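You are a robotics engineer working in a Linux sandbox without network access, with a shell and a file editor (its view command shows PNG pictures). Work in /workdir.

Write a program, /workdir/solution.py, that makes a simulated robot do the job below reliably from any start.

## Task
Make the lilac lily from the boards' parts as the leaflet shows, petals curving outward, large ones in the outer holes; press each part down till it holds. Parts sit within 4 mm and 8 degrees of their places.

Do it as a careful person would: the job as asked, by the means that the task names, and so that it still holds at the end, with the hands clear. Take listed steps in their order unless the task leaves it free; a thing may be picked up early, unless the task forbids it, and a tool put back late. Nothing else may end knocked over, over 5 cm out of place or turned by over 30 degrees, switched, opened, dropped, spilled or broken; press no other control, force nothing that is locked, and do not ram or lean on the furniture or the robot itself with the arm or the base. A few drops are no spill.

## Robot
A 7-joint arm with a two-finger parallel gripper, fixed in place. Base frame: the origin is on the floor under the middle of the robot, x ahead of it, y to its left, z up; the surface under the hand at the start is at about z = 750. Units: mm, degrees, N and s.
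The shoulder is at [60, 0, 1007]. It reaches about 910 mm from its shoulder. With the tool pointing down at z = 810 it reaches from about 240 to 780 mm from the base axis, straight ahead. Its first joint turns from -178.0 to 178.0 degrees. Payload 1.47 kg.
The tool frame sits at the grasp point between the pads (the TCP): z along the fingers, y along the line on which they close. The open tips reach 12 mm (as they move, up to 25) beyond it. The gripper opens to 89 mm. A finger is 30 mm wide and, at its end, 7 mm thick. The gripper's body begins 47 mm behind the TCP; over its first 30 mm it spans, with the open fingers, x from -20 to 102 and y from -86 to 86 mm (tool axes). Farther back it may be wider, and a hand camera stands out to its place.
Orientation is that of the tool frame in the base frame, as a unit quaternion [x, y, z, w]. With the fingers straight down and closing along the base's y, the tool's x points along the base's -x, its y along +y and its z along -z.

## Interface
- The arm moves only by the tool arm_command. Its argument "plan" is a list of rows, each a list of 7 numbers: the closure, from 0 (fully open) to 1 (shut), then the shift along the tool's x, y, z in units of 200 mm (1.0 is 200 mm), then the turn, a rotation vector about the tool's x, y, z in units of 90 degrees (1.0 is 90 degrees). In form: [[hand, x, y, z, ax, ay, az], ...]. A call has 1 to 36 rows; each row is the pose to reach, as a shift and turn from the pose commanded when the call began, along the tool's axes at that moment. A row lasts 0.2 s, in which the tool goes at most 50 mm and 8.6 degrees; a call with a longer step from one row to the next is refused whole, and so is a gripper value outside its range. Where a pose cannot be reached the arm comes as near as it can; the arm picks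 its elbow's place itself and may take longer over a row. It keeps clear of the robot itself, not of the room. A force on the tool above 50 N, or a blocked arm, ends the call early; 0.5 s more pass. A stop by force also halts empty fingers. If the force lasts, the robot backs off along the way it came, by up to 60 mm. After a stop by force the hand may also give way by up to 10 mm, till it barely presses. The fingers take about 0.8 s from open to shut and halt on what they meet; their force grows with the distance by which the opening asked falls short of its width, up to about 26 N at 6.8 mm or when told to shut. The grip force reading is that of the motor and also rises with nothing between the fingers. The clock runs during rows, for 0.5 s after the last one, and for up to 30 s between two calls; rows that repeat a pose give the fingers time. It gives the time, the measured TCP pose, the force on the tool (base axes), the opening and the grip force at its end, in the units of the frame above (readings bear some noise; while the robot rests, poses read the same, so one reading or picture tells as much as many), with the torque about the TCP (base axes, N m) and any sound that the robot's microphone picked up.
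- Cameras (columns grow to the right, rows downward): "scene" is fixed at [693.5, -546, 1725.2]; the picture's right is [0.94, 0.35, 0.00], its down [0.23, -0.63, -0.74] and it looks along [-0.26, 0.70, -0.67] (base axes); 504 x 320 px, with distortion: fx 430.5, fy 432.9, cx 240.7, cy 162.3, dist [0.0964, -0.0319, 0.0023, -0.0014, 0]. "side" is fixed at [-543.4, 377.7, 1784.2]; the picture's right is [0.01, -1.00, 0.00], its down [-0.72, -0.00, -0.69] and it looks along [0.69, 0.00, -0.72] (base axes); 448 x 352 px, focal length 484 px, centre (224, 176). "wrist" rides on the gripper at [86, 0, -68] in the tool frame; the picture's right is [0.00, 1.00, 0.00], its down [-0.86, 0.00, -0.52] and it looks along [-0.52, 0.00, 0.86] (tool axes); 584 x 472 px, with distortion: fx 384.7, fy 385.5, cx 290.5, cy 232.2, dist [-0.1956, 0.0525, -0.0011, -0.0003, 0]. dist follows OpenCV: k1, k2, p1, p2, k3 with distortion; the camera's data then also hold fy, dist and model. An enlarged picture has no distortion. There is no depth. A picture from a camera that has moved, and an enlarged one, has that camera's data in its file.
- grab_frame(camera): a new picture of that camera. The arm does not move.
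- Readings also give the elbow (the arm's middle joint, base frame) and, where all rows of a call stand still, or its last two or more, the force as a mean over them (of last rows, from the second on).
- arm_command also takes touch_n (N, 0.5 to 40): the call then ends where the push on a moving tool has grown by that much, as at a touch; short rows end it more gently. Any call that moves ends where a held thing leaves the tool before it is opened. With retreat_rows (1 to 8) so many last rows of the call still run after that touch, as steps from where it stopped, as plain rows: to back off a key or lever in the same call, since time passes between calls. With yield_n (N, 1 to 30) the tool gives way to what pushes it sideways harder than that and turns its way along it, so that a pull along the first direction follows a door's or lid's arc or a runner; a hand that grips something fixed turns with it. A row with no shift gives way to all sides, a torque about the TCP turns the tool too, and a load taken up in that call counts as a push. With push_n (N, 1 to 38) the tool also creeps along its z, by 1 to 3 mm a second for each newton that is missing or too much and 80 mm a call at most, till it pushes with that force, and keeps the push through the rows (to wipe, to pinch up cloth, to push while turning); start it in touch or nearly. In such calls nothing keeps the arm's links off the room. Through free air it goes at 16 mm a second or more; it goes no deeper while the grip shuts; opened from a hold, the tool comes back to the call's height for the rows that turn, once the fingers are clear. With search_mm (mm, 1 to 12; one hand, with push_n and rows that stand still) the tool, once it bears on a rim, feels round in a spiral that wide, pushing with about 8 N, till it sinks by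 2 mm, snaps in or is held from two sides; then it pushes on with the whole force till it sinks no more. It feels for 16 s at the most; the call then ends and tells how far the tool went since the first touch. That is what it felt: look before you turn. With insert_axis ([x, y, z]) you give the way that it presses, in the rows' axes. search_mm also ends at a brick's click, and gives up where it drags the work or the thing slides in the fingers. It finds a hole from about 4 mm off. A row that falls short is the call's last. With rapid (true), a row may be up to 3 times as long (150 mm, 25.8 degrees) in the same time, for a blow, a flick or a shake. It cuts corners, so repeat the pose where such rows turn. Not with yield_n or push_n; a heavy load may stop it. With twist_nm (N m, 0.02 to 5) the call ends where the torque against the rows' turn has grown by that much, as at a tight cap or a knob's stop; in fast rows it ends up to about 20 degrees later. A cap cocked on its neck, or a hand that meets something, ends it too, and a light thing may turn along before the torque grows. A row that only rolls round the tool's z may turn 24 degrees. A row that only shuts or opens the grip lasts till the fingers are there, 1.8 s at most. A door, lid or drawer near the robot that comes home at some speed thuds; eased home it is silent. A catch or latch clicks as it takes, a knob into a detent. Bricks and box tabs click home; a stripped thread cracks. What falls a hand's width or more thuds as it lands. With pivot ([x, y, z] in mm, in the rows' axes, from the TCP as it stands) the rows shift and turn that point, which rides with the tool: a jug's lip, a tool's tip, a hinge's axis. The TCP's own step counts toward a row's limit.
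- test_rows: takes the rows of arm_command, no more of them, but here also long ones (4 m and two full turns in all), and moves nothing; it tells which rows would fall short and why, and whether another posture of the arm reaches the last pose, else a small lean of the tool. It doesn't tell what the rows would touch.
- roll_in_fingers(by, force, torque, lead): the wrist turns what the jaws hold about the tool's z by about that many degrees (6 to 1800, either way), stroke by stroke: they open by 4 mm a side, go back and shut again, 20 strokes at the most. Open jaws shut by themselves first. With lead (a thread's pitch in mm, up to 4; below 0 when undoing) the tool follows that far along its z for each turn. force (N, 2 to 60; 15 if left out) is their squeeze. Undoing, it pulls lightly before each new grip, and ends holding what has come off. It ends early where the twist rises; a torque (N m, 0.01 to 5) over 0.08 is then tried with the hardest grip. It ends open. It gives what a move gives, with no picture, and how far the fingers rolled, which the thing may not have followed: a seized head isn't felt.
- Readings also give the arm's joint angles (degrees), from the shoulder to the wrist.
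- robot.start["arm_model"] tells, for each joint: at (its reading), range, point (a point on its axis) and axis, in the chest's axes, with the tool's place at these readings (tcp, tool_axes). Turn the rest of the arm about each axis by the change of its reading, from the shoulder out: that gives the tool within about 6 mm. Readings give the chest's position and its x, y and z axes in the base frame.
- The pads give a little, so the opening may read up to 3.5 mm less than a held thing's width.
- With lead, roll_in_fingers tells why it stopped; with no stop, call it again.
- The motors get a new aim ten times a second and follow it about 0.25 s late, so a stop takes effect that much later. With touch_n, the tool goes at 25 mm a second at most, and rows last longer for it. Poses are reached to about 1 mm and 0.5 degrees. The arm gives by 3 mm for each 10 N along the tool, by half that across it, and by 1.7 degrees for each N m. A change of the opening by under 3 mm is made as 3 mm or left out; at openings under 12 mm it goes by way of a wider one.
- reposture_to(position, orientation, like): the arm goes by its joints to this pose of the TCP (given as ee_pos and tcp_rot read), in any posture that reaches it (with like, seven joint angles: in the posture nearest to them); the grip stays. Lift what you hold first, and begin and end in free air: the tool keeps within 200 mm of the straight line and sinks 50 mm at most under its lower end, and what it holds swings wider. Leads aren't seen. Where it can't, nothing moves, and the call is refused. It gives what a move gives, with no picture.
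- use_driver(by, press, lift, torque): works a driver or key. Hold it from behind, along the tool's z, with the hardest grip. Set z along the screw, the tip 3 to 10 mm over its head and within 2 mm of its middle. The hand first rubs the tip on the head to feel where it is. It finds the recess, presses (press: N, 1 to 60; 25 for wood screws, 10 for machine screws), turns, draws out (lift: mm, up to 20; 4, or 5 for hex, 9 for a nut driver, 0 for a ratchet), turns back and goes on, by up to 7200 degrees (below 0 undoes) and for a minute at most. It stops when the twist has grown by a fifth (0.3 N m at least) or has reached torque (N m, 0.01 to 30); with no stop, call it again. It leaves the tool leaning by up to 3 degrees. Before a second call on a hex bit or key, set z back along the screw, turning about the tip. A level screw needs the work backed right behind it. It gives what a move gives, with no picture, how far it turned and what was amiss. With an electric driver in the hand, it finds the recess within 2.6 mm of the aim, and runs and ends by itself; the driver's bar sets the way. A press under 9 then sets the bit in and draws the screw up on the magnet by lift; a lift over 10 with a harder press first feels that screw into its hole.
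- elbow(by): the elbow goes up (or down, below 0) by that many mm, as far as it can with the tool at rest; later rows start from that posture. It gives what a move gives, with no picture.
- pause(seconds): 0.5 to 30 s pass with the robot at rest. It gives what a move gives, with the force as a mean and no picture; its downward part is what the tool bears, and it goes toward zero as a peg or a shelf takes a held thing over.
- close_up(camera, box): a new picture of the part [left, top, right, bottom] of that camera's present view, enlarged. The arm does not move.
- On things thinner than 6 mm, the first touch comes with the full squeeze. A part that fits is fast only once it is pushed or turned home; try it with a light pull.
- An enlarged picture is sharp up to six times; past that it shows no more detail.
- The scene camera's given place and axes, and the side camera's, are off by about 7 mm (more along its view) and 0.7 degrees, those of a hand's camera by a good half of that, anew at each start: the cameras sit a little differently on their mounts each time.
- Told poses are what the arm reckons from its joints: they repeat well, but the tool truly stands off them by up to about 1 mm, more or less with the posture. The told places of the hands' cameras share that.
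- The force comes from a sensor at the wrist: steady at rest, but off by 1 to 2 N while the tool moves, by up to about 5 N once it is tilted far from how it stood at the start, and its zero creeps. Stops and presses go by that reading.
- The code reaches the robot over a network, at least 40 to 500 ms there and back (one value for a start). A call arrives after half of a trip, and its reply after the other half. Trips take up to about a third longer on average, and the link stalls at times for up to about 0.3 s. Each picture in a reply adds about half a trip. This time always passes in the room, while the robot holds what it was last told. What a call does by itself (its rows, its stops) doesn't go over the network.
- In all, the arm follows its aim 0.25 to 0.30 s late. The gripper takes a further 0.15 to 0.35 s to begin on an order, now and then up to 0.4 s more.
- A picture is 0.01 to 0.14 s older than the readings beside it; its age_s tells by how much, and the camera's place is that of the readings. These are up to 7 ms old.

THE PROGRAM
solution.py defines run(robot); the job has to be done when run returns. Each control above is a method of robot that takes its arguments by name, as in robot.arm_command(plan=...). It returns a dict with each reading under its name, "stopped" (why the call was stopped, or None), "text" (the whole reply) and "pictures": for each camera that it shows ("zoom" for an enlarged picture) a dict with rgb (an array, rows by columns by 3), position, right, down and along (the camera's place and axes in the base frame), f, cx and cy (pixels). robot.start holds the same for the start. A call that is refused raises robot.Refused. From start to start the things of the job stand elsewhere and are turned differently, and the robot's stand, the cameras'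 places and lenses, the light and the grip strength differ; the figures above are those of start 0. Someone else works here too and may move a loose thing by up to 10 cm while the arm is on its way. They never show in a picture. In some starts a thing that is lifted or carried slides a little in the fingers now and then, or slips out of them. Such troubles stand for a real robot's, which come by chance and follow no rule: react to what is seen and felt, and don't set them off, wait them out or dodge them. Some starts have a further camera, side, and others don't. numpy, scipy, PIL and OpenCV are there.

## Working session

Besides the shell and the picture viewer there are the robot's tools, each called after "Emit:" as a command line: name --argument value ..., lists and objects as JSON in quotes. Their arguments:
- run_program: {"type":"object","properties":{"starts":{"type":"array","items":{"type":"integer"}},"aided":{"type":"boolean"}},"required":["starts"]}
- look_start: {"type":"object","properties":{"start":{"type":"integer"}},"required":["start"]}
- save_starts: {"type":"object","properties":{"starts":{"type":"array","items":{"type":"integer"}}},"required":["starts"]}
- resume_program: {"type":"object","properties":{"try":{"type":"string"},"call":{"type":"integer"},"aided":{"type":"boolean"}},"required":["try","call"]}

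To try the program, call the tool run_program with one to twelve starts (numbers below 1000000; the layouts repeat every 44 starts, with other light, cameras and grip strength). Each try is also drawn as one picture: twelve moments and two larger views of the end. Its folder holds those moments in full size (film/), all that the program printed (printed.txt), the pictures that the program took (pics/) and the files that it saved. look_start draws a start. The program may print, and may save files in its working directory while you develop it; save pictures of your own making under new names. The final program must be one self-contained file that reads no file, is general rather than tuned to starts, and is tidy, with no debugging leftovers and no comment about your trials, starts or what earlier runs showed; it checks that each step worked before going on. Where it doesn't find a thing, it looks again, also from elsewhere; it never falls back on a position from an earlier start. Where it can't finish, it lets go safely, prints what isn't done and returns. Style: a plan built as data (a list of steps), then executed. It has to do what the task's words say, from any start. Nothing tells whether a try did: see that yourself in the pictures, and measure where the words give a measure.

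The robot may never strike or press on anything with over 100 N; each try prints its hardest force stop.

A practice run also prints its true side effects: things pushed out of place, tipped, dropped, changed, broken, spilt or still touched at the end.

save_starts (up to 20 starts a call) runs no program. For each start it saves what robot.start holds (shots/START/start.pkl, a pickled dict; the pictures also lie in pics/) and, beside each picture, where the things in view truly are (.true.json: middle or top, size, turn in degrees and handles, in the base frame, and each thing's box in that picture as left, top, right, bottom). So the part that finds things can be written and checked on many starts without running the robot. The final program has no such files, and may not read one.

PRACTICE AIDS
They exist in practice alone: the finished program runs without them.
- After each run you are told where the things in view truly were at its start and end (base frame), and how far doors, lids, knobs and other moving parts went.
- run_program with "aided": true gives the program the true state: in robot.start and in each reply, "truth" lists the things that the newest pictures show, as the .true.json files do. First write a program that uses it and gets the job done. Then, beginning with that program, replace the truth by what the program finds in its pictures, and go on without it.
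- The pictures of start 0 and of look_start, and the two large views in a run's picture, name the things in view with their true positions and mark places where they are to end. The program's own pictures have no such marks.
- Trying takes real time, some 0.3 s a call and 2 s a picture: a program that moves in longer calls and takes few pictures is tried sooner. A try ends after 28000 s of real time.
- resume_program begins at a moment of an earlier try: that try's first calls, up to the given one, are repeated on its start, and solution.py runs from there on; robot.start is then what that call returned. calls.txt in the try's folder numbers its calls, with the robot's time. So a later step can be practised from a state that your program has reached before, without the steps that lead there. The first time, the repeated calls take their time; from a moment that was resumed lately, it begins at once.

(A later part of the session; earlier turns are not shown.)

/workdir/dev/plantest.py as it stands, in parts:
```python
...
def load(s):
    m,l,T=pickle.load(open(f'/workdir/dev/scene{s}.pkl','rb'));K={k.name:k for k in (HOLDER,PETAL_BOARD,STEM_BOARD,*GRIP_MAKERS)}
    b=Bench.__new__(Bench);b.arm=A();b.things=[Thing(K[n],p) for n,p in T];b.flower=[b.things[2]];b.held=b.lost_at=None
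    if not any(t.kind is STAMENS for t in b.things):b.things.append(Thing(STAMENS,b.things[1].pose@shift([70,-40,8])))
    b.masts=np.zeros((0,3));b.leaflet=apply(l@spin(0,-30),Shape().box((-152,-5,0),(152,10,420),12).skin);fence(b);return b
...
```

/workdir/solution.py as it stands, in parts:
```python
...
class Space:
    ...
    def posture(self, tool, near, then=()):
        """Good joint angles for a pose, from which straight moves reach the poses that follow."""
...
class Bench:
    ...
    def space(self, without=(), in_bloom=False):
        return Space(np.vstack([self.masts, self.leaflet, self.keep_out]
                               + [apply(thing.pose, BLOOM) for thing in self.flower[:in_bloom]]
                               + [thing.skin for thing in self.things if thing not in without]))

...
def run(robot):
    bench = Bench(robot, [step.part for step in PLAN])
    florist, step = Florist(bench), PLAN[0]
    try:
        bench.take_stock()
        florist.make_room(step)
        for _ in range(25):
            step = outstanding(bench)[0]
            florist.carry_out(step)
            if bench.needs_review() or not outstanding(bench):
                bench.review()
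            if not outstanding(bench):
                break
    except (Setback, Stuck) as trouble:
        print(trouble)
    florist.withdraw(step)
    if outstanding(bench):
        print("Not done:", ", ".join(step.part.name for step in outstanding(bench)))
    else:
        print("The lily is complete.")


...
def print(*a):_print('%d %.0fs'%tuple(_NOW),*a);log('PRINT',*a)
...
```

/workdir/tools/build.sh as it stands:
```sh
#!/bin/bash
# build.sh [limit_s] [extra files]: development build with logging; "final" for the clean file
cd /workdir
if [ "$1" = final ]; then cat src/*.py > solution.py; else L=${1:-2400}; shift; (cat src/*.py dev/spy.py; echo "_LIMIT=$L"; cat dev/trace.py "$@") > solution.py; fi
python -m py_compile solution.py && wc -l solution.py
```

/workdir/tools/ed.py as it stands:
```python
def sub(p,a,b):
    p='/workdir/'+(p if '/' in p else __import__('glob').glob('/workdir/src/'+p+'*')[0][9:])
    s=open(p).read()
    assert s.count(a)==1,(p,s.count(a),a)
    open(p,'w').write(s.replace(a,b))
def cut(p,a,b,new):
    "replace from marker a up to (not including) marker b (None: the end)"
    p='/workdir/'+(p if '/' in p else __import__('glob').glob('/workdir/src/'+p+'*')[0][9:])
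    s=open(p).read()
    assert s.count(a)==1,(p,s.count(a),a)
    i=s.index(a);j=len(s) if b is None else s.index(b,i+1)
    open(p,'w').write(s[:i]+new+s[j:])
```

```bash
cd /workdir && python tools/lg.py 042_start100 900 1030 | grep -v recognise | cut -c1-150 | head -90
```

```text
900 fit pick_up 0.55 [2 -2.1 3.5 1.5 0.6 1.4] stamen bunch err[-6.1 1.3 2.7] tilt 2/5 yaw -18/-21
910 in_hand 0.75 sc 0.98 stamen bunch err[0 0 -0.5] tilt 4/5 yaw -17/-20
910 < check_hold [6.8 0 3.2 1.2 -1.4 -0.8]
912 < find_again holder err[0.1 -1 -0.8] tilt 0/0 yaw -4/-50
914 > line_up calyx [0 0 20] final=True up [0 0 100] yaw 120
917 in_hand 0.53 sc 0.98 stamen bunch err[-1.7 -0.3 0.5] tilt 3/2 yaw 47/52
917 < check_hold [7.2 -0.1 4.6 1.2 -4.5 -0.8]
917 fit confirm 0.72 [-0.2 -0.5 0 0 0 -0] small err[0 -1.1 0] tilt 0/0 yaw 107/107
921 in_hand 0.38 sc 0.97 stamen bunch err[-1.5 0.2 -3.5] tilt 0/2 yaw 47/52
921 in_hand 0.38 sc 0.97 stamen bunch err[-1.5 0.2 -3.5] tilt 0/2 yaw 47/52
921 < check_hold [7.2 -0.1 4.6 1.2 -4.5 -0.8]
921 fit confirm 0.79 [0.1 0.1 -0.1 0 0 -0] small err[0.1 -0.9 -0.1] tilt 0/0 yaw 107/107
923 r10 {touch_n: 3} [462.5 418.8 1044] F [0.7 -0.9 1.2] w 20.40 28.00 TOUCH
923 < lower False h 18.3
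924 r6 {push_n: 6.3} [462.6 419.1 1043.9] F [-0.3 -1.7 5.7] w 20.40 28.00
925 r1 [462.7 419.1 1044] F [0.2 -1.4 4.7] w 20.40 28.30
926 r1 [462.7 419.1 1044] F [0.3 -1.3 3.5] w 20.40 27.80
927 r6 {push_n: 6.3, search_mm: 4} [463 418.2 1041.9] F [0.5 0.4 7.2] w 20.40 27.50
928 r1 [463.2 418.1 1041.9] F [1 0.5 3.4] w 20.40 27.40
931 in_hand 0.40 sc 0.99 stamen bunch err[-0.8 0.7 -4.5] tilt 1/2 yaw 47/53
931 in_hand 0.40 sc 0.99 stamen bunch err[-0.8 0.7 -4.5] tilt 1/2 yaw 47/53
931 < check_hold [7.2 -0.1 4.6 1.2 -4.5 -0.8]
931 fit confirm 0.80 [0 -0.4 -0.3 0 0 -0] small err[1 -0.4 -0.4] tilt 0/0 yaw 107/107
932 PRINT stamen bunch: it did not find the hole
934 < find_again holder err[0 -1.7 -1.1] tilt 0/0 yaw -4/-50
935 > line_up calyx [0 0 20] final=True up [0 0 100] yaw 120
938 in_hand 0.59 sc 0.96 stamen bunch err[-2.7 0.3 -2.9] tilt 3/2 yaw 47/53
938 < check_hold [7.8 0.1 5.8 1.2 -7.4 -0.8]
938 fit confirm 0.83 [0 0.4 0.2 0 0 -0] small err[0 -1 -0.2] tilt 0/0 yaw 107/107
942 in_hand 0.43 sc 0.99 stamen bunch err[-2.3 -0.2 -3.7] tilt 0/4 yaw 47/53
942 in_hand 0.43 sc 0.99 stamen bunch err[-2.3 -0.2 -3.7] tilt 0/4 yaw 47/53
942 < check_hold [7.8 0.1 5.8 1.2 -7.4 -0.8]
942 fit confirm 0.82 [0.1 0 0 0 0 -0] small err[0 -0.9 -0.1] tilt 0/0 yaw 107/107
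944 r10 {touch_n: 3} [461.4 419.1 1041.6] F [0.6 -0.8 1] w 20.40 28.00 TOUCH
944 < lower False h 15.2
945 r6 {push_n: 6.4} [461.5 419.4 1041.5] F [-0.6 -1.9 6.8] w 20.40 27.80
946 r1 [461.5 419.1 1041.5] F [0.4 -0.9 3] w 20.40 28.20
947 r6 {push_n: 6.4, search_mm: 4} [460.7 418.6 1039.6] F [1.2 -0.1 6.5] w 20.40 28.10
948 r1 [461 418.6 1039.7] F [1.4 0 4.3] w 20.40 28.10
951 in_hand 0.32 stamen bunch err[-1.5 -0.6 -4.1] tilt 2/4 yaw 47/53
951 in_hand 0.35 stamen bunch err[12.1 3.5 -0.6] tilt 20/4 yaw 49/53
951 < check_hold [7.8 0.1 5.8 1.2 -7.4 -0.8]
951 fit confirm 0.80 [-0.4 -0.3 0 0 0 -0] small err[0.6 -0.3 -0.2] tilt 0/0 yaw 107/107
951 < insert [0.8 0.9 13.4]
952 r7 {touch_n: 4} [461 418.8 1039.6] F [0.7 -0.7 1.2] w 20.40 27.30 TOUCH
952 < lower False h 13.3
953 r6 {push_n: 16.4} [461.4 419.2 1039.5] F [-0.9 -1.8 16.1] w 20.40 27.30
954 r1 [461 419.1 1039.5] F [0.8 -0.9 10.3] w 20.40 27.70
955 r1 [461 418.6 1039.7] F [1.1 -0.2 6.5] w 20.40 27.70
956 r1 [461.3 418.4 1039.7] F [1.2 0.3 4.2] w 20.40 28.00
958 PRINT stamen bunch: it did not snap in
960 < find_again holder err[-0.3 -1.6 -0.9] tilt 0/0 yaw -4/-50
963 > line_up stem board [-85 35 19] final=False up [0 0 100] yaw 80
966 in_hand 0.51 sc 0.97 stamen bunch err[0 -0.5 -3.3] tilt 2/4 yaw 59/64
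966 < check_hold [8 0.8 5 1.1 -5.7 -0.8]
966 fit confirm 0.99 [0.7 -0.2 -0.2 0 0 0.2] stem board err[0.3 -1.1 0.1] tilt 0/0 yaw -21/-21
968 r10 {touch_n: 3} [551.9 277 890.5] F [0.4 -0.8 0.7] w 20.40 27.30 TOUCH
968 < lower False h 11.6
971 in_hand 0.60 sc 0.96 stamen bunch err[-1 -0.7 -3.2] tilt 1/2 yaw 59/64
971 < check_hold [8 1.1 3.8 1.1 -5.5 -0.8]
971 fit confirm 0.98 [0.4 -0.1 -0.2 0 0 0] stem board err[0.7 -1.2 -0.1] tilt 0/0 yaw -21/-21
972 PRINT stamen bunch: it did not find the hole
974 < find_again holder err[-0.3 -1.6 -0.9] tilt 0/0 yaw -4/-50
975 > line_up stem board [-85 35 19] final=False up [0 0 100] yaw 80
978 in_hand 0.60 sc 0.98 stamen bunch err[-0.4 -0.7 0.4] tilt 0/2 yaw 59/64
978 < check_hold [8 1.2 1 1.1 -5.4 -0.8]
978 fit confirm 0.99 [0.2 0 -0.3 0 0 -0] stem board err[0.9 -1.3 -0.4] tilt 0/0 yaw -21/-21
980 r10 {touch_n: 3} [553 278.2 891.3] F [0.4 -0.7 0.9] w 20.40 27.80 TOUCH
980 < lower False h 16.9
981 r6 {push_n: 6.5} [553.5 278.2 890.9] F [-1 -0.7 6.2] w 20.40 27.70
982 r1 [553.3 278.3 890.7] F [-0.3 -0.3 3.8] w 20.40 27.90
983 r6 {push_n: 6.5, search_mm: 4} [553.5 278 872.3] F [1.3 -1.9 6.8] w 20.40 28.30
984 r1 [553.6 278.1 872.3] F [1.7 -1.8 5.2] w 20.40 27.80
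985 r1 [552.7 278.5 872.5] F [2 -1.7 3.1] w 20.40 28.10
988 in_hand 0.54 sc 0.96 stamen bunch err[0.4 -1.4 -0.6] tilt 3/3 yaw 58/64
988 < check_hold [7.8 1.1 0.2 1.1 -9.1 -0.7]
988 fit confirm 0.99 [-1.8 -1.3 -0.3 0 0 1] stem board err[1.1 -1.5 -0.7] tilt 0/0 yaw -20/-20
988 < insert [-2.7 0.3 -0.7]
989 r1 {touch_n: 4} [552.3 278.4 872.2] F [2 -1.1 3.3] w 20.40 27.30
995 fit confirm 0.97 [-1.9 0.3 0 0 0 0.2] stem board err[1.3 -1.2 -0.7] tilt 0/0 yaw -20/-20
995 fit inspect 0.70 stamen bunch err[-0.9 -1.4 -0.3] tilt 2/3 yaw 64/65
995 < inspect True [-0.7 1.1 -0.4 0 2.2 4.3] up [-3.9 0.2 99.9]
995 < choose_pick stamen bunch@[554 277 768] cost 22/0 up [-3.9 0.2 99] hold [0 0 104] z [0 0 -100] w 20 open 34 tilt 2
1010 in_hand 0.76 stamen bunch err[0.1 -1.3 0.1] tilt 2/3 yaw 67/66
1012 < find_again holder err[-0.3 -1.6 -0.9] tilt 0/0 yaw -4/-50
1014 > line_up calyx [0 0 20] final=True up [0 0 100] yaw 165
1017 in_hand 0.58 sc 0.98 stamen bunch err[-0.4 -0.2 1.4] tilt 0/0 yaw 92/92
1017 fit confirm 0.79 [0.5 0.2 0.1 0 0 -0] small err[0.1 -1.1 -0] tilt 0/0 yaw 107/107
1021 in_hand 0.30 sc 0.98 stamen bunch err[-0.5 -1.2 5] tilt 1/0 yaw 92/92
1021 in_hand 0.30 sc 0.98 stamen bunch err[-0.5 -1.2 5] tilt 1/0 yaw 92/92
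```

```bash
cd /workdir && PYTHONPATH=tools python - <<'E'
from ed import *
sub('90','except (Setback, Stuck) as trouble','except (Setback, Stuck, robot.Refused) as trouble')
E
tools/build.sh final; awk 'length>110' solution.py | wc -l; grep -n -i -E "trial|debug|start [0-9]|TODO|earlier run|open\(" solution.py | cut -c1-140; cp -r src src043
```

```text
2149 solution.py
0
657:        trial = Thing(thing.kind, pose, thing.tool, thing.scale)
658:        match = Fit([trial], views, others, freedom, pads).solve(reach)
659:        if thing.kind is CALYX and match > 0.3 and turn_to_holes(trial, views, others, pads):
660:            match = Fit([trial], views, others, freedom, pads).solve(2)
662:            best = (match, trial)
1335:        trials = [[Thing(thing.kind, change @ thing.pose) for thing in moved] for change in changes]
1337:        best = max((Fit(trial, views, others + trial) for trial in trials), key=lambda fit: fit.solve(10))
1611:        self.homeless, self.trials = set(), 0
1687:        self.trials = 0
1696:        if id(grip) in self.homeless if seats[0].final else self.trials > 600:
1714:            self.trials += 50
1740:        self.trials += 1
1891:        trials = ([([(0, 0)], 0.5)] * unchanged + [(SLIPS, 0.65)] if self.seen_opening
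1893:        for slips, needed in trials if views else []:
```

Emit:
run_program --starts '[30,31,32,33,34,35,36,37,38,39,40,41]'

```text
start 30: the program crashed; ended at 0 s after 0 calls; force stops 0; side effects: none; picture: runs/043_start30/film.png
truly, at the start (base frame, mm): iron stem holder middle [467.0, -109.0, 775.0], turned -60.0 degrees; green leaf pair middle [360.0, -283.0, 770.0], turned 105.0 degrees; large lily petal middle [453.0, 269.0, 760.0], turned 179.0 degrees; large lily petal middle [429.0, 113.0, 765.0], turned 23.0 degrees; large lily petal middle [506.0, 62.0, 757.0], turned 108.0 degrees; small lily petal middle [289.0, 142.0, 768.0], turned -19.0 degrees; small lily petal middle [369.0, 246.0, 757.0], turned -22.0 degrees; small lily petal middle [307.0, 214.0, 757.0], turned 138.0 degrees; taped lily stem middle [417.0, -272.0, 828.0], turned -91.0 degrees; green lily calyx middle [357.0, -521.0, 769.0], turned -84.0 degrees; white lily stamen bunch middle [342.0, -428.0, 811.0], turned -91.0 degrees; petal board middle [385.0, 140.0, 763.0], turned -90.0 degrees; green floral tape roll middle [560.0, 395.0, 756.0], turned -90.0 degrees; lily leaflet middle [700.0, 13.0, 926.0], turned -89.0 degrees; pink pipe cleaner flower middle [658.0, 230.0, 769.0], turned -84.0 degrees; spare glue stick middle [525.0, 520.0, 753.0], turned -86.0 degrees
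truly, at the end (base frame, mm): iron stem holder middle [467.0, -109.0, 775.0], turned -60.0 degrees; green leaf pair middle [360.0, -283.0, 770.0], turned 105.0 degrees; large lily petal middle [453.0, 269.0, 760.0], turned 179.0 degrees; large lily petal middle [429.0, 113.0, 765.0], turned 23.0 degrees; large lily petal middle [506.0, 62.0, 757.0], turned 108.0 degrees; small lily petal middle [289.0, 142.0, 768.0], turned -19.0 degrees; small lily petal middle [369.0, 246.0, 757.0], turned -22.0 degrees; small lily petal middle [307.0, 214.0, 757.0], turned 138.0 degrees; taped lily stem middle [417.0, -272.0, 828.0], turned -91.0 degrees; green lily calyx middle [357.0, -521.0, 769.0], turned -84.0 degrees; white lily stamen bunch middle [342.0, -428.0, 811.0], turned -91.0 degrees; petal board middle [385.0, 140.0, 763.0], turned -90.0 degrees; green floral tape roll middle [560.0, 395.0, 756.0], turned -90.0 degrees; lily leaflet middle [700.0, 13.0, 926.0], turned -89.0 degrees; pink pipe cleaner flower middle [658.0, 230.0, 769.0], turned -84.0 degrees; spare glue stick middle [525.0, 520.0, 753.0], turned -86.0 degrees
Traceback (most recent call last):
  File "solution.py", line 2134, in run
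    bench.take_stock()
    ~~~~~~~~~~~~~~~~^^
  File "solution.py", line 1250, in take_stock
    if self.find_furniture(views):
       ~~~~~~~~~~~~~~~~~~~^^^^^^^
  File "solution.py", line 1278, in find_furniture
    score, first = find_patch(views, wood, 8, board_pattern, yaws, in_reach)
                   ~~~~~~~~~~^^^^^^^^^^^^^^^^^^^^^^^^^^^^^^^^^^^^^^^^^^^^^^^
  File "solution.py", line 725, in find_patch
    score = score * cv2.filter2D(image, -1, zone / zone.sum(), borderType=cv2.BORDER_CONSTANT)
            ~~~~~~^~~~~~~~~~~~~~~~~~~~~~~~~~~~~~~~~~~~~~~~~~~~~~~~~~~~~~~~~~~~~~~~~~~~~~~~~~~~
ValueError: operands could not be broadcast together with shapes (300,450) (4,1)

start 31: the program crashed; ended at 0 s after 0 calls; force stops 0; side effects: none; picture: runs/043_start31/film.png
truly, at the start (base frame, mm): iron stem holder middle [558.0, 378.0, 775.0], turned 134.0 degrees; green leaf pair middle [654.0, 55.0, 762.0], turned 48.0 degrees; large lily petal middle [248.0, 503.0, 789.0], turned 30.0 degrees; large lily petal middle [405.0, 539.0, 757.0], turned 108.0 degrees; large lily petal middle [432.0, 413.0, 757.0], turned 5.0 degrees; small lily petal middle [162.0, 499.0, 757.0], turned 139.0 degrees; small lily petal middle [247.0, 627.0, 754.0], turned -47.0 degrees; small lily petal middle [263.0, 389.0, 762.0], turned -113.0 degrees; taped lily stem middle [636.0, 214.0, 828.0], turned -31.0 degrees; green lily calyx middle [569.0, 160.0, 777.0], turned 127.0 degrees; white lily stamen bunch middle [733.0, 71.0, 811.0], turned -31.0 degrees; petal board middle [279.0, 477.0, 763.0], turned -45.0 degrees
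truly, at the end (base frame, mm): iron stem holder middle [558.0, 378.0, 775.0], turned 134.0 degrees; green leaf pair middle [654.0, 55.0, 762.0], turned 48.0 degrees; large lily petal middle [248.0, 503.0, 789.0], turned 30.0 degrees; large lily petal middle [405.0, 539.0, 757.0], turned 108.0 degrees; large lily petal middle [432.0, 413.0, 757.0], turned 5.0 degrees; small lily petal middle [162.0, 499.0, 757.0], turned 139.0 degrees; small lily petal middle [247.0, 627.0, 754.0], turned -47.0 degrees; small lily petal middle [263.0, 389.0, 762.0], turned -113.0 degrees; taped lily stem middle [636.0, 214.0, 828.0], turned -31.0 degrees; green lily calyx middle [569.0, 160.0, 777.0], turned 127.0 degrees; white lily stamen bunch middle [733.0, 71.0, 811.0], turned -31.0 degrees; petal board middle [279.0, 477.0, 763.0], turned -45.0 degrees
Traceback (most recent call last):
  File "solution.py", line 2134, in run
    bench.take_stock()
    ~~~~~~~~~~~~~~~~^^
  File "solution.py", line 1250, in take_stock
    if self.find_furniture(views):
       ~~~~~~~~~~~~~~~~~~~^^^^^^^
  File "solution.py", line 1278, in find_furniture
    score, first = find_patch(views, wood, 8, board_pattern, yaws, in_reach)
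                   ~~~~~~~~~~^^^^^^^^^^^^^^^^^^^^^^^^^^^^^^^^^^^^^^^^^^^^^^^
  File "solution.py", line 725, in find_patch
    score = score * cv2.filter2D(image, -1, zone / zone.sum(), borderType=cv2.BORDER_CONSTANT)
            ~~~~~~^~~~~~~~~~~~~~~~~~~~~~~~~~~~~~~~~~~~~~~~~~~~~~~~~~~~~~~~~~~~~~~~~~~~~~~~~~~~
ValueError: operands could not be broadcast together with shapes (300,450) (4,1)

start 32: the program crashed; ended at 0 s after 0 calls; force stops 0; side effects: none; picture: runs/043_start32/film.png
truly, at the start (base frame, mm): iron stem holder middle [435.0, -246.0, 775.0], turned -35.0 degrees; green leaf pair middle [475.0, -480.0, 763.0], turned 149.0 degrees; large lily petal middle [406.0, 150.0, 761.0], turned -52.0 degrees; large lily petal middle [415.0, 76.0, 760.0], turned 132.0 degrees; large lily petal middle [253.0, 117.0, 760.0], turned -115.0 degrees; small lily petal middle [258.0, 178.0, 753.0], turned 179.0 degrees; small lily petal middle [348.0, -135.0, 755.0], turned 106.0 degrees; small lily petal middle [410.0, -43.0, 761.0], turned -135.0 degrees; taped lily stem middle [417.0, -404.0, 828.0], turned -89.0 degrees; green lily calyx middle [288.0, -305.0, 769.0], turned 19.0 degrees; white lily stamen bunch middle [345.0, -561.0, 811.0], turned -89.0 degrees; petal board middle [335.0, -4.0, 763.0], turned -78.0 degrees; lily leaflet middle [727.0, -103.0, 926.0], turned -92.0 degrees; pink pipe cleaner flower middle [608.0, 130.0, 769.0], turned -84.0 degrees; green floral tape roll middle [510.0, 295.0, 756.0], turned -90.0 degrees; yellow pipe cleaner flower middle [604.0, 231.0, 769.0], turned -86.0 degrees
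truly, at the end (base frame, mm): iron stem holder middle [435.0, -246.0, 775.0], turned -35.0 degrees; green leaf pair middle [475.0, -480.0, 763.0], turned 149.0 degrees; large lily petal middle [406.0, 150.0, 761.0], turned -52.0 degrees; large lily petal middle [415.0, 76.0, 760.0], turned 132.0 degrees; large lily petal middle [253.0, 117.0, 760.0], turned -115.0 degrees; small lily petal middle [258.0, 178.0, 753.0], turned 179.0 degrees; small lily petal middle [348.0, -135.0, 755.0], turned 106.0 degrees; small lily petal middle [410.0, -43.0, 761.0], turned -135.0 degrees; taped lily stem middle [417.0, -404.0, 828.0], turned -89.0 degrees; green lily calyx middle [288.0, -305.0, 769.0], turned 19.0 degrees; white lily stamen bunch middle [345.0, -561.0, 811.0], turned -89.0 degrees; petal board middle [335.0, -4.0, 763.0], turned -78.0 degrees; lily leaflet middle [727.0, -103.0, 926.0], turned -92.0 degrees; pink pipe cleaner flower middle [608.0, 130.0, 769.0], turned -84.0 degrees; green floral tape roll middle [510.0, 295.0, 756.0], turned -90.0 degrees; yellow pipe cleaner flower middle [604.0, 231.0, 769.0], turned -86.0 degrees
Traceback (most recent call last):
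  File "solution.py", line 2134, in run
    bench.take_stock()
    ~~~~~~~~~~~~~~~~^^
  File "solution.py", line 1250, in take_stock
    if self.find_furniture(views):
       ~~~~~~~~~~~~~~~~~~~^^^^^^^
  File "solution.py", line 1278, in find_furniture
    score, first = find_patch(views, wood, 8, board_pattern, yaws, in_reach)
                   ~~~~~~~~~~^^^^^^^^^^^^^^^^^^^^^^^^^^^^^^^^^^^^^^^^^^^^^^^
  File "solution.py", line 725, in find_patch
    score = score * cv2.filter2D(image, -1, zone / zone.sum(), borderType=cv2.BORDER_CONSTANT)
            ~~~~~~^~~~~~~~~~~~~~~~~~~~~~~~~~~~~~~~~~~~~~~~~~~~~~~~~~~~~~~~~~~~~~~~~~~~~~~~~~~~
ValueError: operands could not be broadcast together with shapes (300,450) (4,1)

start 33: the program crashed; ended at 0 s after 0 calls; force stops 0; side effects: none; picture: runs/043_start33/film.png
truly, at the start (base frame, mm): iron stem holder middle [477.0, -137.0, 775.0], turned 63.0 degrees; green leaf pair middle [334.0, -585.0, 762.0], turned 167.0 degrees; large lily petal middle [433.0, 256.0, 757.0], turned 94.0 degrees; large lily petal middle [479.0, 9.0, 757.0], turned -7.0 degrees; large lily petal middle [449.0, 185.0, 760.0], turned -41.0 degrees; small lily petal middle [315.0, 158.0, 757.0], turned 162.0 degrees; small lily petal middle [312.0, -128.0, 753.0], turned -168.0 degrees; small lily petal middle [332.0, 85.0, 766.0], turned 109.0 degrees; taped lily stem middle [461.0, -284.0, 828.0], turned -88.0 degrees; green lily calyx middle [503.0, -441.0, 777.0], turned 47.0 degrees; white lily stamen bunch middle [392.0, -443.0, 811.0], turned -88.0 degrees; lily leaflet middle [706.0, -62.0, 926.0], turned -86.0 degrees; petal board middle [386.0, 103.0, 763.0], turned -90.0 degrees; stem board middle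 [430.0, -372.0, 768.0], turned -88.0 degrees
truly, at the end (base frame, mm): iron stem holder middle [477.0, -137.0, 775.0], turned 63.0 degrees; green leaf pair middle [334.0, -585.0, 762.0], turned 167.0 degrees; large lily petal middle [433.0, 256.0, 757.0], turned 94.0 degrees; large lily petal middle [479.0, 9.0, 757.0], turned -7.0 degrees; large lily petal middle [449.0, 185.0, 760.0], turned -41.0 degrees; small lily petal middle [315.0, 158.0, 757.0], turned 162.0 degrees; small lily petal middle [312.0, -128.0, 753.0], turned -168.0 degrees; small lily petal middle [332.0, 85.0, 766.0], turned 109.0 degrees; taped lily stem middle [461.0, -284.0, 828.0], turned -88.0 degrees; green lily calyx middle [503.0, -441.0, 777.0], turned 47.0 degrees; white lily stamen bunch middle [392.0, -443.0, 811.0], turned -88.0 degrees; lily leaflet middle [706.0, -62.0, 926.0], turned -86.0 degrees; petal board middle [386.0, 103.0, 763.0], turned -90.0 degrees; stem board middle [430.0, -372.0, 768.0], turned -88.0 degrees
Traceback (most recent call last):
  File "solution.py", line 2134, in run
    bench.take_stock()
    ~~~~~~~~~~~~~~~~^^
  File "solution.py", line 1250, in take_stock
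    if self.find_furniture(views):
       ~~~~~~~~~~~~~~~~~~~^^^^^^^
  File "solution.py", line 1278, in find_furniture
    score, first = find_patch(views, wood, 8, board_pattern, yaws, in_reach)
                   ~~~~~~~~~~^^^^^^^^^^^^^^^^^^^^^^^^^^^^^^^^^^^^^^^^^^^^^^^
  File "solution.py", line 725, in find_patch
    score = score * cv2.filter2D(image, -1, zone / zone.sum(), borderType=cv2.BORDER_CONSTANT)
            ~~~~~~^~~~~~~~~~~~~~~~~~~~~~~~~~~~~~~~~~~~~~~~~~~~~~~~~~~~~~~~~~~~~~~~~~~~~~~~~~~~
ValueError: operands could not be broadcast together with shapes (300,450) (4,1)

start 34: the program crashed; ended at 0 s after 0 calls; force stops 0; side effects: none; picture: runs/043_start34/film.png
truly, at the start (base frame, mm): iron stem holder middle [501.0, -4.0, 775.0], turned 46.0 degrees; green leaf pair middle [517.0, -301.0, 770.0], turned 173.0 degrees; large lily petal middle [466.0, 387.0, 762.0], turned -175.0 degrees; large lily petal middle [513.0, 165.0, 757.0], turned -10.0 degrees; large lily petal middle [344.0, 149.0, 759.0], turned -145.0 degrees; small lily petal middle [305.0, 235.0, 753.0], turned 178.0 degrees; small lily petal middle [308.0, 344.0, 756.0], turned -168.0 degrees; small lily petal middle [360.0, 365.0, 757.0], turned -59.0 degrees; taped lily stem middle [482.0, -194.0, 828.0], turned -92.0 degrees; green lily calyx middle [332.0, -205.0, 769.0], turned 117.0 degrees; white lily stamen bunch middle [403.0, -348.0, 811.0], turned -92.0 degrees; stem board middle [445.0, -279.0, 768.0], turned -92.0 degrees; petal board middle [385.0, 240.0, 763.0], turned -90.0 degrees; lily leaflet middle [741.0, 94.0, 926.0], turned -89.0 degrees
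truly, at the end (base frame, mm): iron stem holder middle [501.0, -4.0, 775.0], turned 46.0 degrees; green leaf pair middle [517.0, -301.0, 770.0], turned 173.0 degrees; large lily petal middle [466.0, 387.0, 762.0], turned -175.0 degrees; large lily petal middle [513.0, 165.0, 757.0], turned -10.0 degrees; large lily petal middle [344.0, 149.0, 759.0], turned -145.0 degrees; small lily petal middle [305.0, 235.0, 753.0], turned 178.0 degrees; small lily petal middle [308.0, 344.0, 756.0], turned -168.0 degrees; small lily petal middle [360.0, 365.0, 757.0], turned -59.0 degrees; taped lily stem middle [482.0, -194.0, 828.0], turned -92.0 degrees; green lily calyx middle [332.0, -205.0, 769.0], turned 117.0 degrees; white lily stamen bunch middle [403.0, -348.0, 811.0], turned -92.0 degrees; stem board middle [445.0, -279.0, 768.0], turned -92.0 degrees; petal board middle [385.0, 240.0, 763.0], turned -90.0 degrees; lily leaflet middle [741.0, 94.0, 926.0], turned -89.0 degrees
Traceback (most recent call last):
  File "solution.py", line 2134, in run
    bench.take_stock()
    ~~~~~~~~~~~~~~~~^^
  File "solution.py", line 1250, in take_stock
    if self.find_furniture(views):
       ~~~~~~~~~~~~~~~~~~~^^^^^^^
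  File "solution.py", line 1278, in find_furniture
    score, first = find_patch(views, wood, 8, board_pattern, yaws, in_reach)
                   ~~~~~~~~~~^^^^^^^^^^^^^^^^^^^^^^^^^^^^^^^^^^^^^^^^^^^^^^^
  File "solution.py", line 725, in find_patch
    score = score * cv2.filter2D(image, -1, zone / zone.sum(), borderType=cv2.BORDER_CONSTANT)
            ~~~~~~^~~~~~~~~~~~~~~~~~~~~~~~~~~~~~~~~~~~~~~~~~~~~~~~~~~~~~~~~~~~~~~~~~~~~~~~~~~~
ValueError: operands could not be broadcast together with shapes (300,450) (4,1)

start 35: the program crashed; ended at 0 s after 0 calls; force stops 0; side effects: none; picture: runs/043_start35/film.png
truly, at the start (base frame, mm): iron stem holder middle [554.0, 250.0, 775.0], turned 167.0 degrees; green leaf pair middle [741.0, 128.0, 770.0], turned 44.0 degrees; large lily petal middle [295.0, 458.0, 796.0], turned -45.0 degrees; large lily petal middle [348.0, 405.0, 796.0], turned -45.0 degrees; large lily petal middle [407.0, 269.0, 781.0], turned -56.0 degrees; small lily petal middle [291.0, 265.0, 753.0], turned -118.0 degrees; small lily petal middle [274.0, 521.0, 754.0], turned -40.0 degrees; small lily petal middle [219.0, 324.0, 757.0], turned 0.0 degrees; taped lily stem middle [674.0, 146.0, 828.0], turned -37.0 degrees; green lily calyx middle [555.0, 64.0, 769.0], turned -39.0 degrees; white lily stamen bunch middle [754.0, -7.0, 811.0], turned -37.0 degrees; petal board middle [315.0, 371.0, 763.0], turned -45.0 degrees
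truly, at the end (base frame, mm): iron stem holder middle [554.0, 250.0, 775.0], turned 167.0 degrees; green leaf pair middle [741.0, 128.0, 770.0], turned 44.0 degrees; large lily petal middle [295.0, 458.0, 796.0], turned -45.0 degrees; large lily petal middle [348.0, 405.0, 796.0], turned -45.0 degrees; large lily petal middle [407.0, 269.0, 781.0], turned -56.0 degrees; small lily petal middle [291.0, 265.0, 753.0], turned -118.0 degrees; small lily petal middle [274.0, 521.0, 754.0], turned -40.0 degrees; small lily petal middle [219.0, 324.0, 757.0], turned 0.0 degrees; taped lily stem middle [674.0, 146.0, 828.0], turned -37.0 degrees; green lily calyx middle [555.0, 64.0, 769.0], turned -39.0 degrees; white lily stamen bunch middle [754.0, -7.0, 811.0], turned -37.0 degrees; petal board middle [315.0, 371.0, 763.0], turned -45.0 degrees
Traceback (most recent call last):
  File "solution.py", line 2134, in run
    bench.take_stock()
    ~~~~~~~~~~~~~~~~^^
  File "solution.py", line 1250, in take_stock
    if self.find_furniture(views):
       ~~~~~~~~~~~~~~~~~~~^^^^^^^
  File "solution.py", line 1278, in find_furniture
    score, first = find_patch(views, wood, 8, board_pattern, yaws, in_reach)
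                   ~~~~~~~~~~^^^^^^^^^^^^^^^^^^^^^^^^^^^^^^^^^^^^^^^^^^^^^^^
  File "solution.py", line 725, in find_patch
    score = score * cv2.filter2D(image, -1, zone / zone.sum(), borderType=cv2.BORDER_CONSTANT)
            ~~~~~~^~~~~~~~~~~~~~~~~~~~~~~~~~~~~~~~~~~~~~~~~~~~~~~~~~~~~~~~~~~~~~~~~~~~~~~~~~~~
ValueError: operands could not be broadcast together with shapes (300,450) (4,1)

start 36: the program crashed; ended at 0 s after 0 calls; force stops 0; side effects: none; picture: runs/043_start36/film.png
truly, at the start (base frame, mm): iron stem holder middle [539.0, -149.0, 775.0], turned -128.0 degrees; green leaf pair middle [457.0, -445.0, 770.0], turned -93.0 degrees; large lily petal middle [428.0, 275.0, 757.0], turned 125.0 degrees; large lily petal middle [559.0, 47.0, 757.0], turned 15.0 degrees; large lily petal middle [429.0, 0.0, 760.0], turned 2.0 degrees; small lily petal middle [314.0, 48.0, 758.0], turned 162.0 degrees; small lily petal middle [306.0, 227.0, 753.0], turned 81.0 degrees; small lily petal middle [300.0, -79.0, 753.0], turned -36.0 degrees; taped lily stem middle [468.0, -308.0, 828.0], turned -87.0 degrees; green lily calyx middle [356.0, -573.0, 769.0], turned -68.0 degrees; white lily stamen bunch middle [403.0, -468.0, 811.0], turned -87.0 degrees; petal board middle [385.0, 90.0, 763.0], turned -90.0 degrees
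truly, at the end (base frame, mm): iron stem holder middle [539.0, -149.0, 775.0], turned -128.0 degrees; green leaf pair middle [457.0, -445.0, 770.0], turned -93.0 degrees; large lily petal middle [428.0, 275.0, 757.0], turned 125.0 degrees; large lily petal middle [559.0, 47.0, 757.0], turned 15.0 degrees; large lily petal middle [429.0, 0.0, 760.0], turned 2.0 degrees; small lily petal middle [314.0, 48.0, 758.0], turned 162.0 degrees; small lily petal middle [306.0, 227.0, 753.0], turned 81.0 degrees; small lily petal middle [300.0, -79.0, 753.0], turned -36.0 degrees; taped lily stem middle [468.0, -308.0, 828.0], turned -87.0 degrees; green lily calyx middle [356.0, -573.0, 769.0], turned -68.0 degrees; white lily stamen bunch middle [403.0, -468.0, 811.0], turned -87.0 degrees; petal board middle [385.0, 90.0, 763.0], turned -90.0 degrees
Traceback (most recent call last):
  File "solution.py", line 2134, in run
    bench.take_stock()
    ~~~~~~~~~~~~~~~~^^
  File "solution.py", line 1250, in take_stock
    if self.find_furniture(views):
       ~~~~~~~~~~~~~~~~~~~^^^^^^^
  File "solution.py", line 1278, in find_furniture
    score, first = find_patch(views, wood, 8, board_pattern, yaws, in_reach)
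                   ~~~~~~~~~~^^^^^^^^^^^^^^^^^^^^^^^^^^^^^^^^^^^^^^^^^^^^^^^
  File "solution.py", line 725, in find_patch
    score = score * cv2.filter2D(image, -1, zone / zone.sum(), borderType=cv2.BORDER_CONSTANT)
            ~~~~~~^~~~~~~~~~~~~~~~~~~~~~~~~~~~~~~~~~~~~~~~~~~~~~~~~~~~~~~~~~~~~~~~~~~~~~~~~~~~
ValueError: operands could not be broadcast together with shapes (300,450) (4,1)

start 37: the program crashed; ended at 0 s after 0 calls; force stops 0; side effects: none; picture: runs/043_start37/film.png
truly, at the start (base frame, mm): iron stem holder middle [539.0, 45.0, 775.0], turned -65.0 degrees; green leaf pair middle [622.0, -213.0, 770.0], turned -131.0 degrees; large lily petal middle [547.0, 360.0, 760.0], turned 44.0 degrees; large lily petal middle [393.0, 477.0, 757.0], turned -65.0 degrees; large lily petal middle [606.0, 254.0, 777.0], turned -1.0 degrees; small lily petal middle [397.0, 368.0, 753.0], turned 168.0 degrees; small lily petal middle [412.0, 271.0, 759.0], turned -135.0 degrees; small lily petal middle [395.0, 182.0, 753.0], turned -154.0 degrees; taped lily stem middle [622.0, -132.0, 828.0], turned -98.0 degrees; green lily calyx middle [432.0, -356.0, 769.0], turned 99.0 degrees; white lily stamen bunch middle [526.0, -276.0, 811.0], turned -98.0 degrees; petal board middle [485.0, 290.0, 763.0], turned -90.0 degrees; stem board middle [576.0, -212.0, 768.0], turned -98.0 degrees
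truly, at the end (base frame, mm): iron stem holder middle [539.0, 45.0, 775.0], turned -65.0 degrees; green leaf pair middle [622.0, -213.0, 770.0], turned -131.0 degrees; large lily petal middle [547.0, 360.0, 760.0], turned 44.0 degrees; large lily petal middle [393.0, 477.0, 757.0], turned -65.0 degrees; large lily petal middle [606.0, 254.0, 777.0], turned -1.0 degrees; small lily petal middle [397.0, 368.0, 753.0], turned 168.0 degrees; small lily petal middle [412.0, 271.0, 759.0], turned -135.0 degrees; small lily petal middle [395.0, 182.0, 753.0], turned -154.0 degrees; taped lily stem middle [622.0, -132.0, 828.0], turned -98.0 degrees; green lily calyx middle [432.0, -356.0, 769.0], turned 99.0 degrees; white lily stamen bunch middle [526.0, -276.0, 811.0], turned -98.0 degrees; petal board middle [485.0, 290.0, 763.0], turned -90.0 degrees; stem board middle [576.0, -212.0, 768.0], turned -98.0 degrees
Traceback (most recent call last):
  File "solution.py", line 2134, in run
    bench.take_stock()
    ~~~~~~~~~~~~~~~~^^
  File "solution.py", line 1250, in take_stock
    if self.find_furniture(views):
       ~~~~~~~~~~~~~~~~~~~^^^^^^^
  File "solution.py", line 1278, in find_furniture
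    score, first = find_patch(views, wood, 8, board_pattern, yaws, in_reach)
                   ~~~~~~~~~~^^^^^^^^^^^^^^^^^^^^^^^^^^^^^^^^^^^^^^^^^^^^^^^
  File "solution.py", line 725, in find_patch
    score = score * cv2.filter2D(image, -1, zone / zone.sum(), borderType=cv2.BORDER_CONSTANT)
            ~~~~~~^~~~~~~~~~~~~~~~~~~~~~~~~~~~~~~~~~~~~~~~~~~~~~~~~~~~~~~~~~~~~~~~~~~~~~~~~~~~
ValueError: operands could not be broadcast together with shapes (300,450) (4,1)

start 38: the program crashed; ended at 0 s after 0 calls; force stops 0; side effects: none; picture: runs/043_start38/film.png
truly, at the start (base frame, mm): iron stem holder middle [419.0, 416.0, 775.0], turned 74.0 degrees; green leaf pair middle [556.0, 165.0, 770.0], turned 46.0 degrees; large lily petal middle [150.0, 637.0, 761.0], turned 45.0 degrees; large lily petal middle [203.0, 376.0, 757.0], turned -104.0 degrees; large lily petal middle [89.0, 476.0, 759.0], turned -99.0 degrees; small lily petal middle [22.0, 598.0, 753.0], turned 147.0 degrees; small lily petal middle [236.0, 537.0, 761.0], turned -117.0 degrees; small lily petal middle [50.0, 496.0, 757.0], turned 71.0 degrees; taped lily stem middle [509.0, 225.0, 828.0], turned -21.0 degrees; green lily calyx middle [439.0, 179.0, 769.0], turned -147.0 degrees; white lily stamen bunch middle [629.0, 101.0, 811.0], turned -21.0 degrees; petal board middle [159.0, 521.0, 763.0], turned -38.0 degrees; lily leaflet middle [530.0, 655.0, 926.0], turned -47.0 degrees; stem board middle [578.0, 163.0, 768.0], turned -21.0 degrees
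truly, at the end (base frame, mm): iron stem holder middle [419.0, 416.0, 775.0], turned 74.0 degrees; green leaf pair middle [556.0, 165.0, 770.0], turned 46.0 degrees; large lily petal middle [150.0, 637.0, 761.0], turned 45.0 degrees; large lily petal middle [203.0, 376.0, 757.0], turned -104.0 degrees; large lily petal middle [89.0, 476.0, 759.0], turned -99.0 degrees; small lily petal middle [22.0, 598.0, 753.0], turned 147.0 degrees; small lily petal middle [236.0, 537.0, 761.0], turned -117.0 degrees; small lily petal middle [50.0, 496.0, 757.0], turned 71.0 degrees; taped lily stem middle [509.0, 225.0, 828.0], turned -21.0 degrees; green lily calyx middle [439.0, 179.0, 769.0], turned -147.0 degrees; white lily stamen bunch middle [629.0, 101.0, 811.0], turned -21.0 degrees; petal board middle [159.0, 521.0, 763.0], turned -38.0 degrees; lily leaflet middle [530.0, 655.0, 926.0], turned -47.0 degrees; stem board middle [578.0, 163.0, 768.0], turned -21.0 degrees
Traceback (most recent call last):
  File "solution.py", line 2134, in run
    bench.take_stock()
    ~~~~~~~~~~~~~~~~^^
  File "solution.py", line 1250, in take_stock
    if self.find_furniture(views):
       ~~~~~~~~~~~~~~~~~~~^^^^^^^
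  File "solution.py", line 1278, in find_furniture
    score, first = find_patch(views, wood, 8, board_pattern, yaws, in_reach)
                   ~~~~~~~~~~^^^^^^^^^^^^^^^^^^^^^^^^^^^^^^^^^^^^^^^^^^^^^^^
  File "solution.py", line 725, in find_patch
    score = score * cv2.filter2D(image, -1, zone / zone.sum(), borderType=cv2.BORDER_CONSTANT)
            ~~~~~~^~~~~~~~~~~~~~~~~~~~~~~~~~~~~~~~~~~~~~~~~~~~~~~~~~~~~~~~~~~~~~~~~~~~~~~~~~~~
ValueError: operands could not be broadcast together with shapes (300,450) (4,1)

start 39: the program crashed; ended at 0 s after 0 calls; force stops 0; side effects: none; picture: runs/043_start39/film.png
truly, at the start (base frame, mm): iron stem holder middle [531.0, -185.0, 775.0], turned 81.0 degrees; green leaf pair middle [517.0, -556.0, 762.0], turned 11.0 degrees; large lily petal middle [290.0, 126.0, 761.0], turned 143.0 degrees; large lily petal middle [388.0, -206.0, 757.0], turned -126.0 degrees; large lily petal middle [448.0, -23.0, 759.0], turned -70.0 degrees; small lily petal middle [467.0, 67.0, 761.0], turned -15.0 degrees; small lily petal middle [348.0, 185.0, 773.0], turned -153.0 degrees; small lily petal middle [329.0, 1.0, 763.0], turned -69.0 degrees; taped lily stem middle [406.0, -407.0, 828.0], turned -73.0 degrees; green lily calyx middle [522.0, -301.0, 769.0], turned -128.0 degrees; white lily stamen bunch middle [383.0, -578.0, 811.0], turned -73.0 degrees; stem board middle [400.0, -499.0, 768.0], turned -73.0 degrees
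truly, at the end (base frame, mm): iron stem holder middle [531.0, -185.0, 775.0], turned 81.0 degrees; green leaf pair middle [517.0, -556.0, 762.0], turned 11.0 degrees; large lily petal middle [290.0, 126.0, 761.0], turned 143.0 degrees; large lily petal middle [388.0, -206.0, 757.0], turned -126.0 degrees; large lily petal middle [448.0, -23.0, 759.0], turned -70.0 degrees; small lily petal middle [467.0, 67.0, 761.0], turned -15.0 degrees; small lily petal middle [348.0, 185.0, 773.0], turned -153.0 degrees; small lily petal middle [329.0, 1.0, 763.0], turned -69.0 degrees; taped lily stem middle [406.0, -407.0, 828.0], turned -73.0 degrees; green lily calyx middle [522.0, -301.0, 769.0], turned -128.0 degrees; white lily stamen bunch middle [383.0, -578.0, 811.0], turned -73.0 degrees; stem board middle [400.0, -499.0, 768.0], turned -73.0 degrees
Traceback (most recent call last):
  File "solution.py", line 2134, in run
    bench.take_stock()
    ~~~~~~~~~~~~~~~~^^
  File "solution.py", line 1250, in take_stock
    if self.find_furniture(views):
       ~~~~~~~~~~~~~~~~~~~^^^^^^^
  File "solution.py", line 1278, in find_furniture
    score, first = find_patch(views, wood, 8, board_pattern, yaws, in_reach)
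                   ~~~~~~~~~~^^^^^^^^^^^^^^^^^^^^^^^^^^^^^^^^^^^^^^^^^^^^^^^
  File "solution.py", line 725, in find_patch
    score = score * cv2.filter2D(image, -1, zone / zone.sum(), borderType=cv2.BORDER_CONSTANT)
            ~~~~~~^~~~~~~~~~~~~~~~~~~~~~~~~~~~~~~~~~~~~~~~~~~~~~~~~~~~~~~~~~~~~~~~~~~~~~~~~~~~
ValueError: operands could not be broadcast together with shapes (300,450) (4,1)

start 40: the program crashed; ended at 0 s after 0 calls; force stops 0; side effects: none; picture: runs/043_start40/film.png
truly, at the start (base frame, mm): iron stem holder middle [511.0, 335.0, 775.0], turned -42.0 degrees; green leaf pair middle [451.0, 166.0, 762.0], turned -46.0 degrees; large lily petal middle [202.0, 490.0, 765.0], turned 30.0 degrees; large lily petal middle [285.0, 429.0, 760.0], turned 146.0 degrees; large lily petal middle [313.0, 396.0, 760.0], turned 172.0 degrees; small lily petal middle [116.0, 379.0, 757.0], turned 162.0 degrees; small lily petal middle [39.0, 509.0, 753.0], turned 48.0 degrees; small lily petal middle [201.0, 297.0, 760.0], turned -36.0 degrees; taped lily stem middle [572.0, 138.0, 828.0], turned -63.0 degrees; green lily calyx middle [733.0, 84.0, 769.0], turned -177.0 degrees; white lily stamen bunch middle [578.0, -34.0, 811.0], turned -63.0 degrees; petal board middle [201.0, 408.0, 763.0], turned -64.0 degrees
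truly, at the end (base frame, mm): iron stem holder middle [511.0, 335.0, 775.0], turned -42.0 degrees; green leaf pair middle [451.0, 166.0, 762.0], turned -46.0 degrees; large lily petal middle [202.0, 490.0, 765.0], turned 30.0 degrees; large lily petal middle [285.0, 429.0, 760.0], turned 146.0 degrees; large lily petal middle [313.0, 396.0, 760.0], turned 172.0 degrees; small lily petal middle [116.0, 379.0, 757.0], turned 162.0 degrees; small lily petal middle [39.0, 509.0, 753.0], turned 48.0 degrees; small lily petal middle [201.0, 297.0, 760.0], turned -36.0 degrees; taped lily stem middle [572.0, 138.0, 828.0], turned -63.0 degrees; green lily calyx middle [733.0, 84.0, 769.0], turned -177.0 degrees; white lily stamen bunch middle [578.0, -34.0, 811.0], turned -63.0 degrees; petal board middle [201.0, 408.0, 763.0], turned -64.0 degrees
Traceback (most recent call last):
  File "solution.py", line 2134, in run
    bench.take_stock()
    ~~~~~~~~~~~~~~~~^^
  File "solution.py", line 1250, in take_stock
    if self.find_furniture(views):
       ~~~~~~~~~~~~~~~~~~~^^^^^^^
  File "solution.py", line 1278, in find_furniture
    score, first = find_patch(views, wood, 8, board_pattern, yaws, in_reach)
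                   ~~~~~~~~~~^^^^^^^^^^^^^^^^^^^^^^^^^^^^^^^^^^^^^^^^^^^^^^^
  File "solution.py", line 725, in find_patch
    score = score * cv2.filter2D(image, -1, zone / zone.sum(), borderType=cv2.BORDER_CONSTANT)
            ~~~~~~^~~~~~~~~~~~~~~~~~~~~~~~~~~~~~~~~~~~~~~~~~~~~~~~~~~~~~~~~~~~~~~~~~~~~~~~~~~~
ValueError: operands could not be broadcast together with shapes (300,450) (4,1)

start 41: the program crashed; ended at 0 s after 0 calls; force stops 0; side effects: none; picture: runs/043_start41/film.png
truly, at the start (base frame, mm): iron stem holder middle [521.0, 318.0, 775.0], turned -22.0 degrees; green leaf pair middle [810.0, -8.0, 762.0], turned 65.0 degrees; large lily petal middle [417.0, 434.0, 757.0], turned 32.0 degrees; large lily petal middle [175.0, 566.0, 757.0], turned 140.0 degrees; large lily petal middle [240.0, 292.0, 759.0], turned -1.0 degrees; small lily petal middle [180.0, 487.0, 757.0], turned -25.0 degrees; small lily petal middle [343.0, 253.0, 753.0], turned -25.0 degrees; small lily petal middle [303.0, 314.0, 769.0], turned 160.0 degrees; taped lily stem middle [598.0, 143.0, 828.0], turned -52.0 degrees; green lily calyx middle [662.0, 220.0, 769.0], turned -106.0 degrees; white lily stamen bunch middle [636.0, -26.0, 811.0], turned -52.0 degrees; stem board middle [624.0, 54.0, 768.0], turned -52.0 degrees; petal board middle [279.0, 407.0, 763.0], turned -45.0 degrees
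truly, at the end (base frame, mm): iron stem holder middle [521.0, 318.0, 775.0], turned -22.0 degrees; green leaf pair middle [810.0, -8.0, 762.0], turned 65.0 degrees; large lily petal middle [417.0, 434.0, 757.0], turned 32.0 degrees; large lily petal middle [175.0, 566.0, 757.0], turned 140.0 degrees; large lily petal middle [240.0, 292.0, 759.0], turned -1.0 degrees; small lily petal middle [180.0, 487.0, 757.0], turned -25.0 degrees; small lily petal middle [343.0, 253.0, 753.0], turned -25.0 degrees; small lily petal middle [303.0, 314.0, 769.0], turned 160.0 degrees; taped lily stem middle [598.0, 143.0, 828.0], turned -52.0 degrees; green lily calyx middle [662.0, 220.0, 769.0], turned -106.0 degrees; white lily stamen bunch middle [636.0, -26.0, 811.0], turned -52.0 degrees; stem board middle [624.0, 54.0, 768.0], turned -52.0 degrees; petal board middle [279.0, 407.0, 763.0], turned -45.0 degrees
Traceback (most recent call last):
  File "solution.py", line 2134, in run
    bench.take_stock()
    ~~~~~~~~~~~~~~~~^^
  File "solution.py", line 1250, in take_stock
    if self.find_furniture(views):
       ~~~~~~~~~~~~~~~~~~~^^^^^^^
  File "solution.py", line 1278, in find_furniture
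    score, first = find_patch(views, wood, 8, board_pattern, yaws, in_reach)
                   ~~~~~~~~~~^^^^^^^^^^^^^^^^^^^^^^^^^^^^^^^^^^^^^^^^^^^^^^^
  File "solution.py", line 725, in find_patch
    score = score * cv2.filter2D(image, -1, zone / zone.sum(), borderType=cv2.BORDER_CONSTANT)
            ~~~~~~^~~~~~~~~~~~~~~~~~~~~~~~~~~~~~~~~~~~~~~~~~~~~~~~~~~~~~~~~~~~~~~~~~~~~~~~~~~~
ValueError: operands could not be broadcast together with shapes (300,450) (4,1)
```

```bash
cd /workdir && cat runs/043_start30/calls.txt | head; cat > /tmp/t.py <<'E'
import pickle,runpy,numpy as np
g=runpy.run_path('/workdir/solution.py')
class Stop(Exception):pass
class R:
    class Refused(Exception):pass
    start=pickle.load(open('/workdir/shots/0/start.pkl','rb'))
    def __getattr__(s,n):
        def f(**k):print(n,k);raise Stop
        return f
b=g['Bench'](R(),[s.part for s in g['PLAN']])
cam=g['spin'](2,12)@g['shift']([450,0,750+480])@g['spin'](1,170)@g['spin'](2,-90)
t=cam@np.linalg.inv(g['CAMERA'])
print(len(g['postures'](t)),g['POST'],b.space().posture(t,b.arm.joints))
try:g['run'](R())
except Stop:pass
E
python /tmp/t.py 2>&1 | tail; grep -n "POST\|clears_stand" solution.py; diff -r src042 src
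```

```text
  File "/workdir/solution.py", line 1250, in take_stock
    if self.find_furniture(views):
       ~~~~~~~~~~~~~~~~~~~^^^^^^^
  File "/workdir/solution.py", line 1278, in find_furniture
    score, first = find_patch(views, wood, 8, board_pattern, yaws, in_reach)
                   ~~~~~~~~~~^^^^^^^^^^^^^^^^^^^^^^^^^^^^^^^^^^^^^^^^^^^^^^^
  File "/workdir/solution.py", line 725, in find_patch
    score = score * cv2.filter2D(image, -1, zone / zone.sum(), borderType=cv2.BORDER_CONSTANT)
            ~~~~~~^~~~~~~~~~~~~~~~~~~~~~~~~~~~~~~~~~~~~~~~~~~~~~~~~~~~~~~~~~~~~~~~~~~~~~~~~~~~
ValueError: operands could not be broadcast together with shapes (300,450) (4,1) 
105:POST = np.array([-120, 200])    # the camera post on the robot's stand
119:def clears_stand(q):
121:    return (length(forearm[..., :2] - POST).min(0) > 88) & (q[..., 1] > -45)
151:    return q[clears_stand(q)]
923:        stops = stops[clears_stand(stops)]
diff -r src042/10_geometry.py src/10_geometry.py
118a119,123
> def clears_stand(q):
>     forearm = np.linspace(*forward(q)[1:], 8)
>     return (length(forearm[..., :2] - POST).min(0) > 88) & (q[..., 1] > -45)
> 
> 
146,147c151
<     forearm = np.linspace(*forward(q)[1:], 8)
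<     return q[length(forearm[..., :2] - POST).min(0) > 88]
---
>     return q[clears_stand(q)]
diff -r src042/40_arm.py src/40_arm.py
98a99
>         stops = stops[clears_stand(stops)]
diff -r src042/50_bench.py src/50_bench.py
251c251,252
<         """Searches for a board, or for the flower, around where it was."""
---
>         """Searches for a board, or for the flower, around where it was. A flower that is hardly
>         off its place keeps its turn, which was measured from close by."""
268a270,272
>             seen = best.things[0]
>             offset, turn = seen.middle - base.middle, turn_between(seen.pose, base.pose)
>             unturned = base.kind is HOLDER and length(offset) < 3 and turn < 8
270c274
<                 thing.pose = copy.pose
---
>                 thing.pose = shift(offset) @ thing.pose if unturned else copy.pose
diff -r src042/80_hands.py src/80_hands.py
92a93
>             self.tried_grips.append(pick.grip)
diff -r src042/90_plan.py src/90_plan.py
44c44
<     except (Setback, Stuck) as trouble:
---
>     except (Setback, Stuck, robot.Refused) as trouble:cat: runs/043_start30/calls.txt: No such file or directory
```

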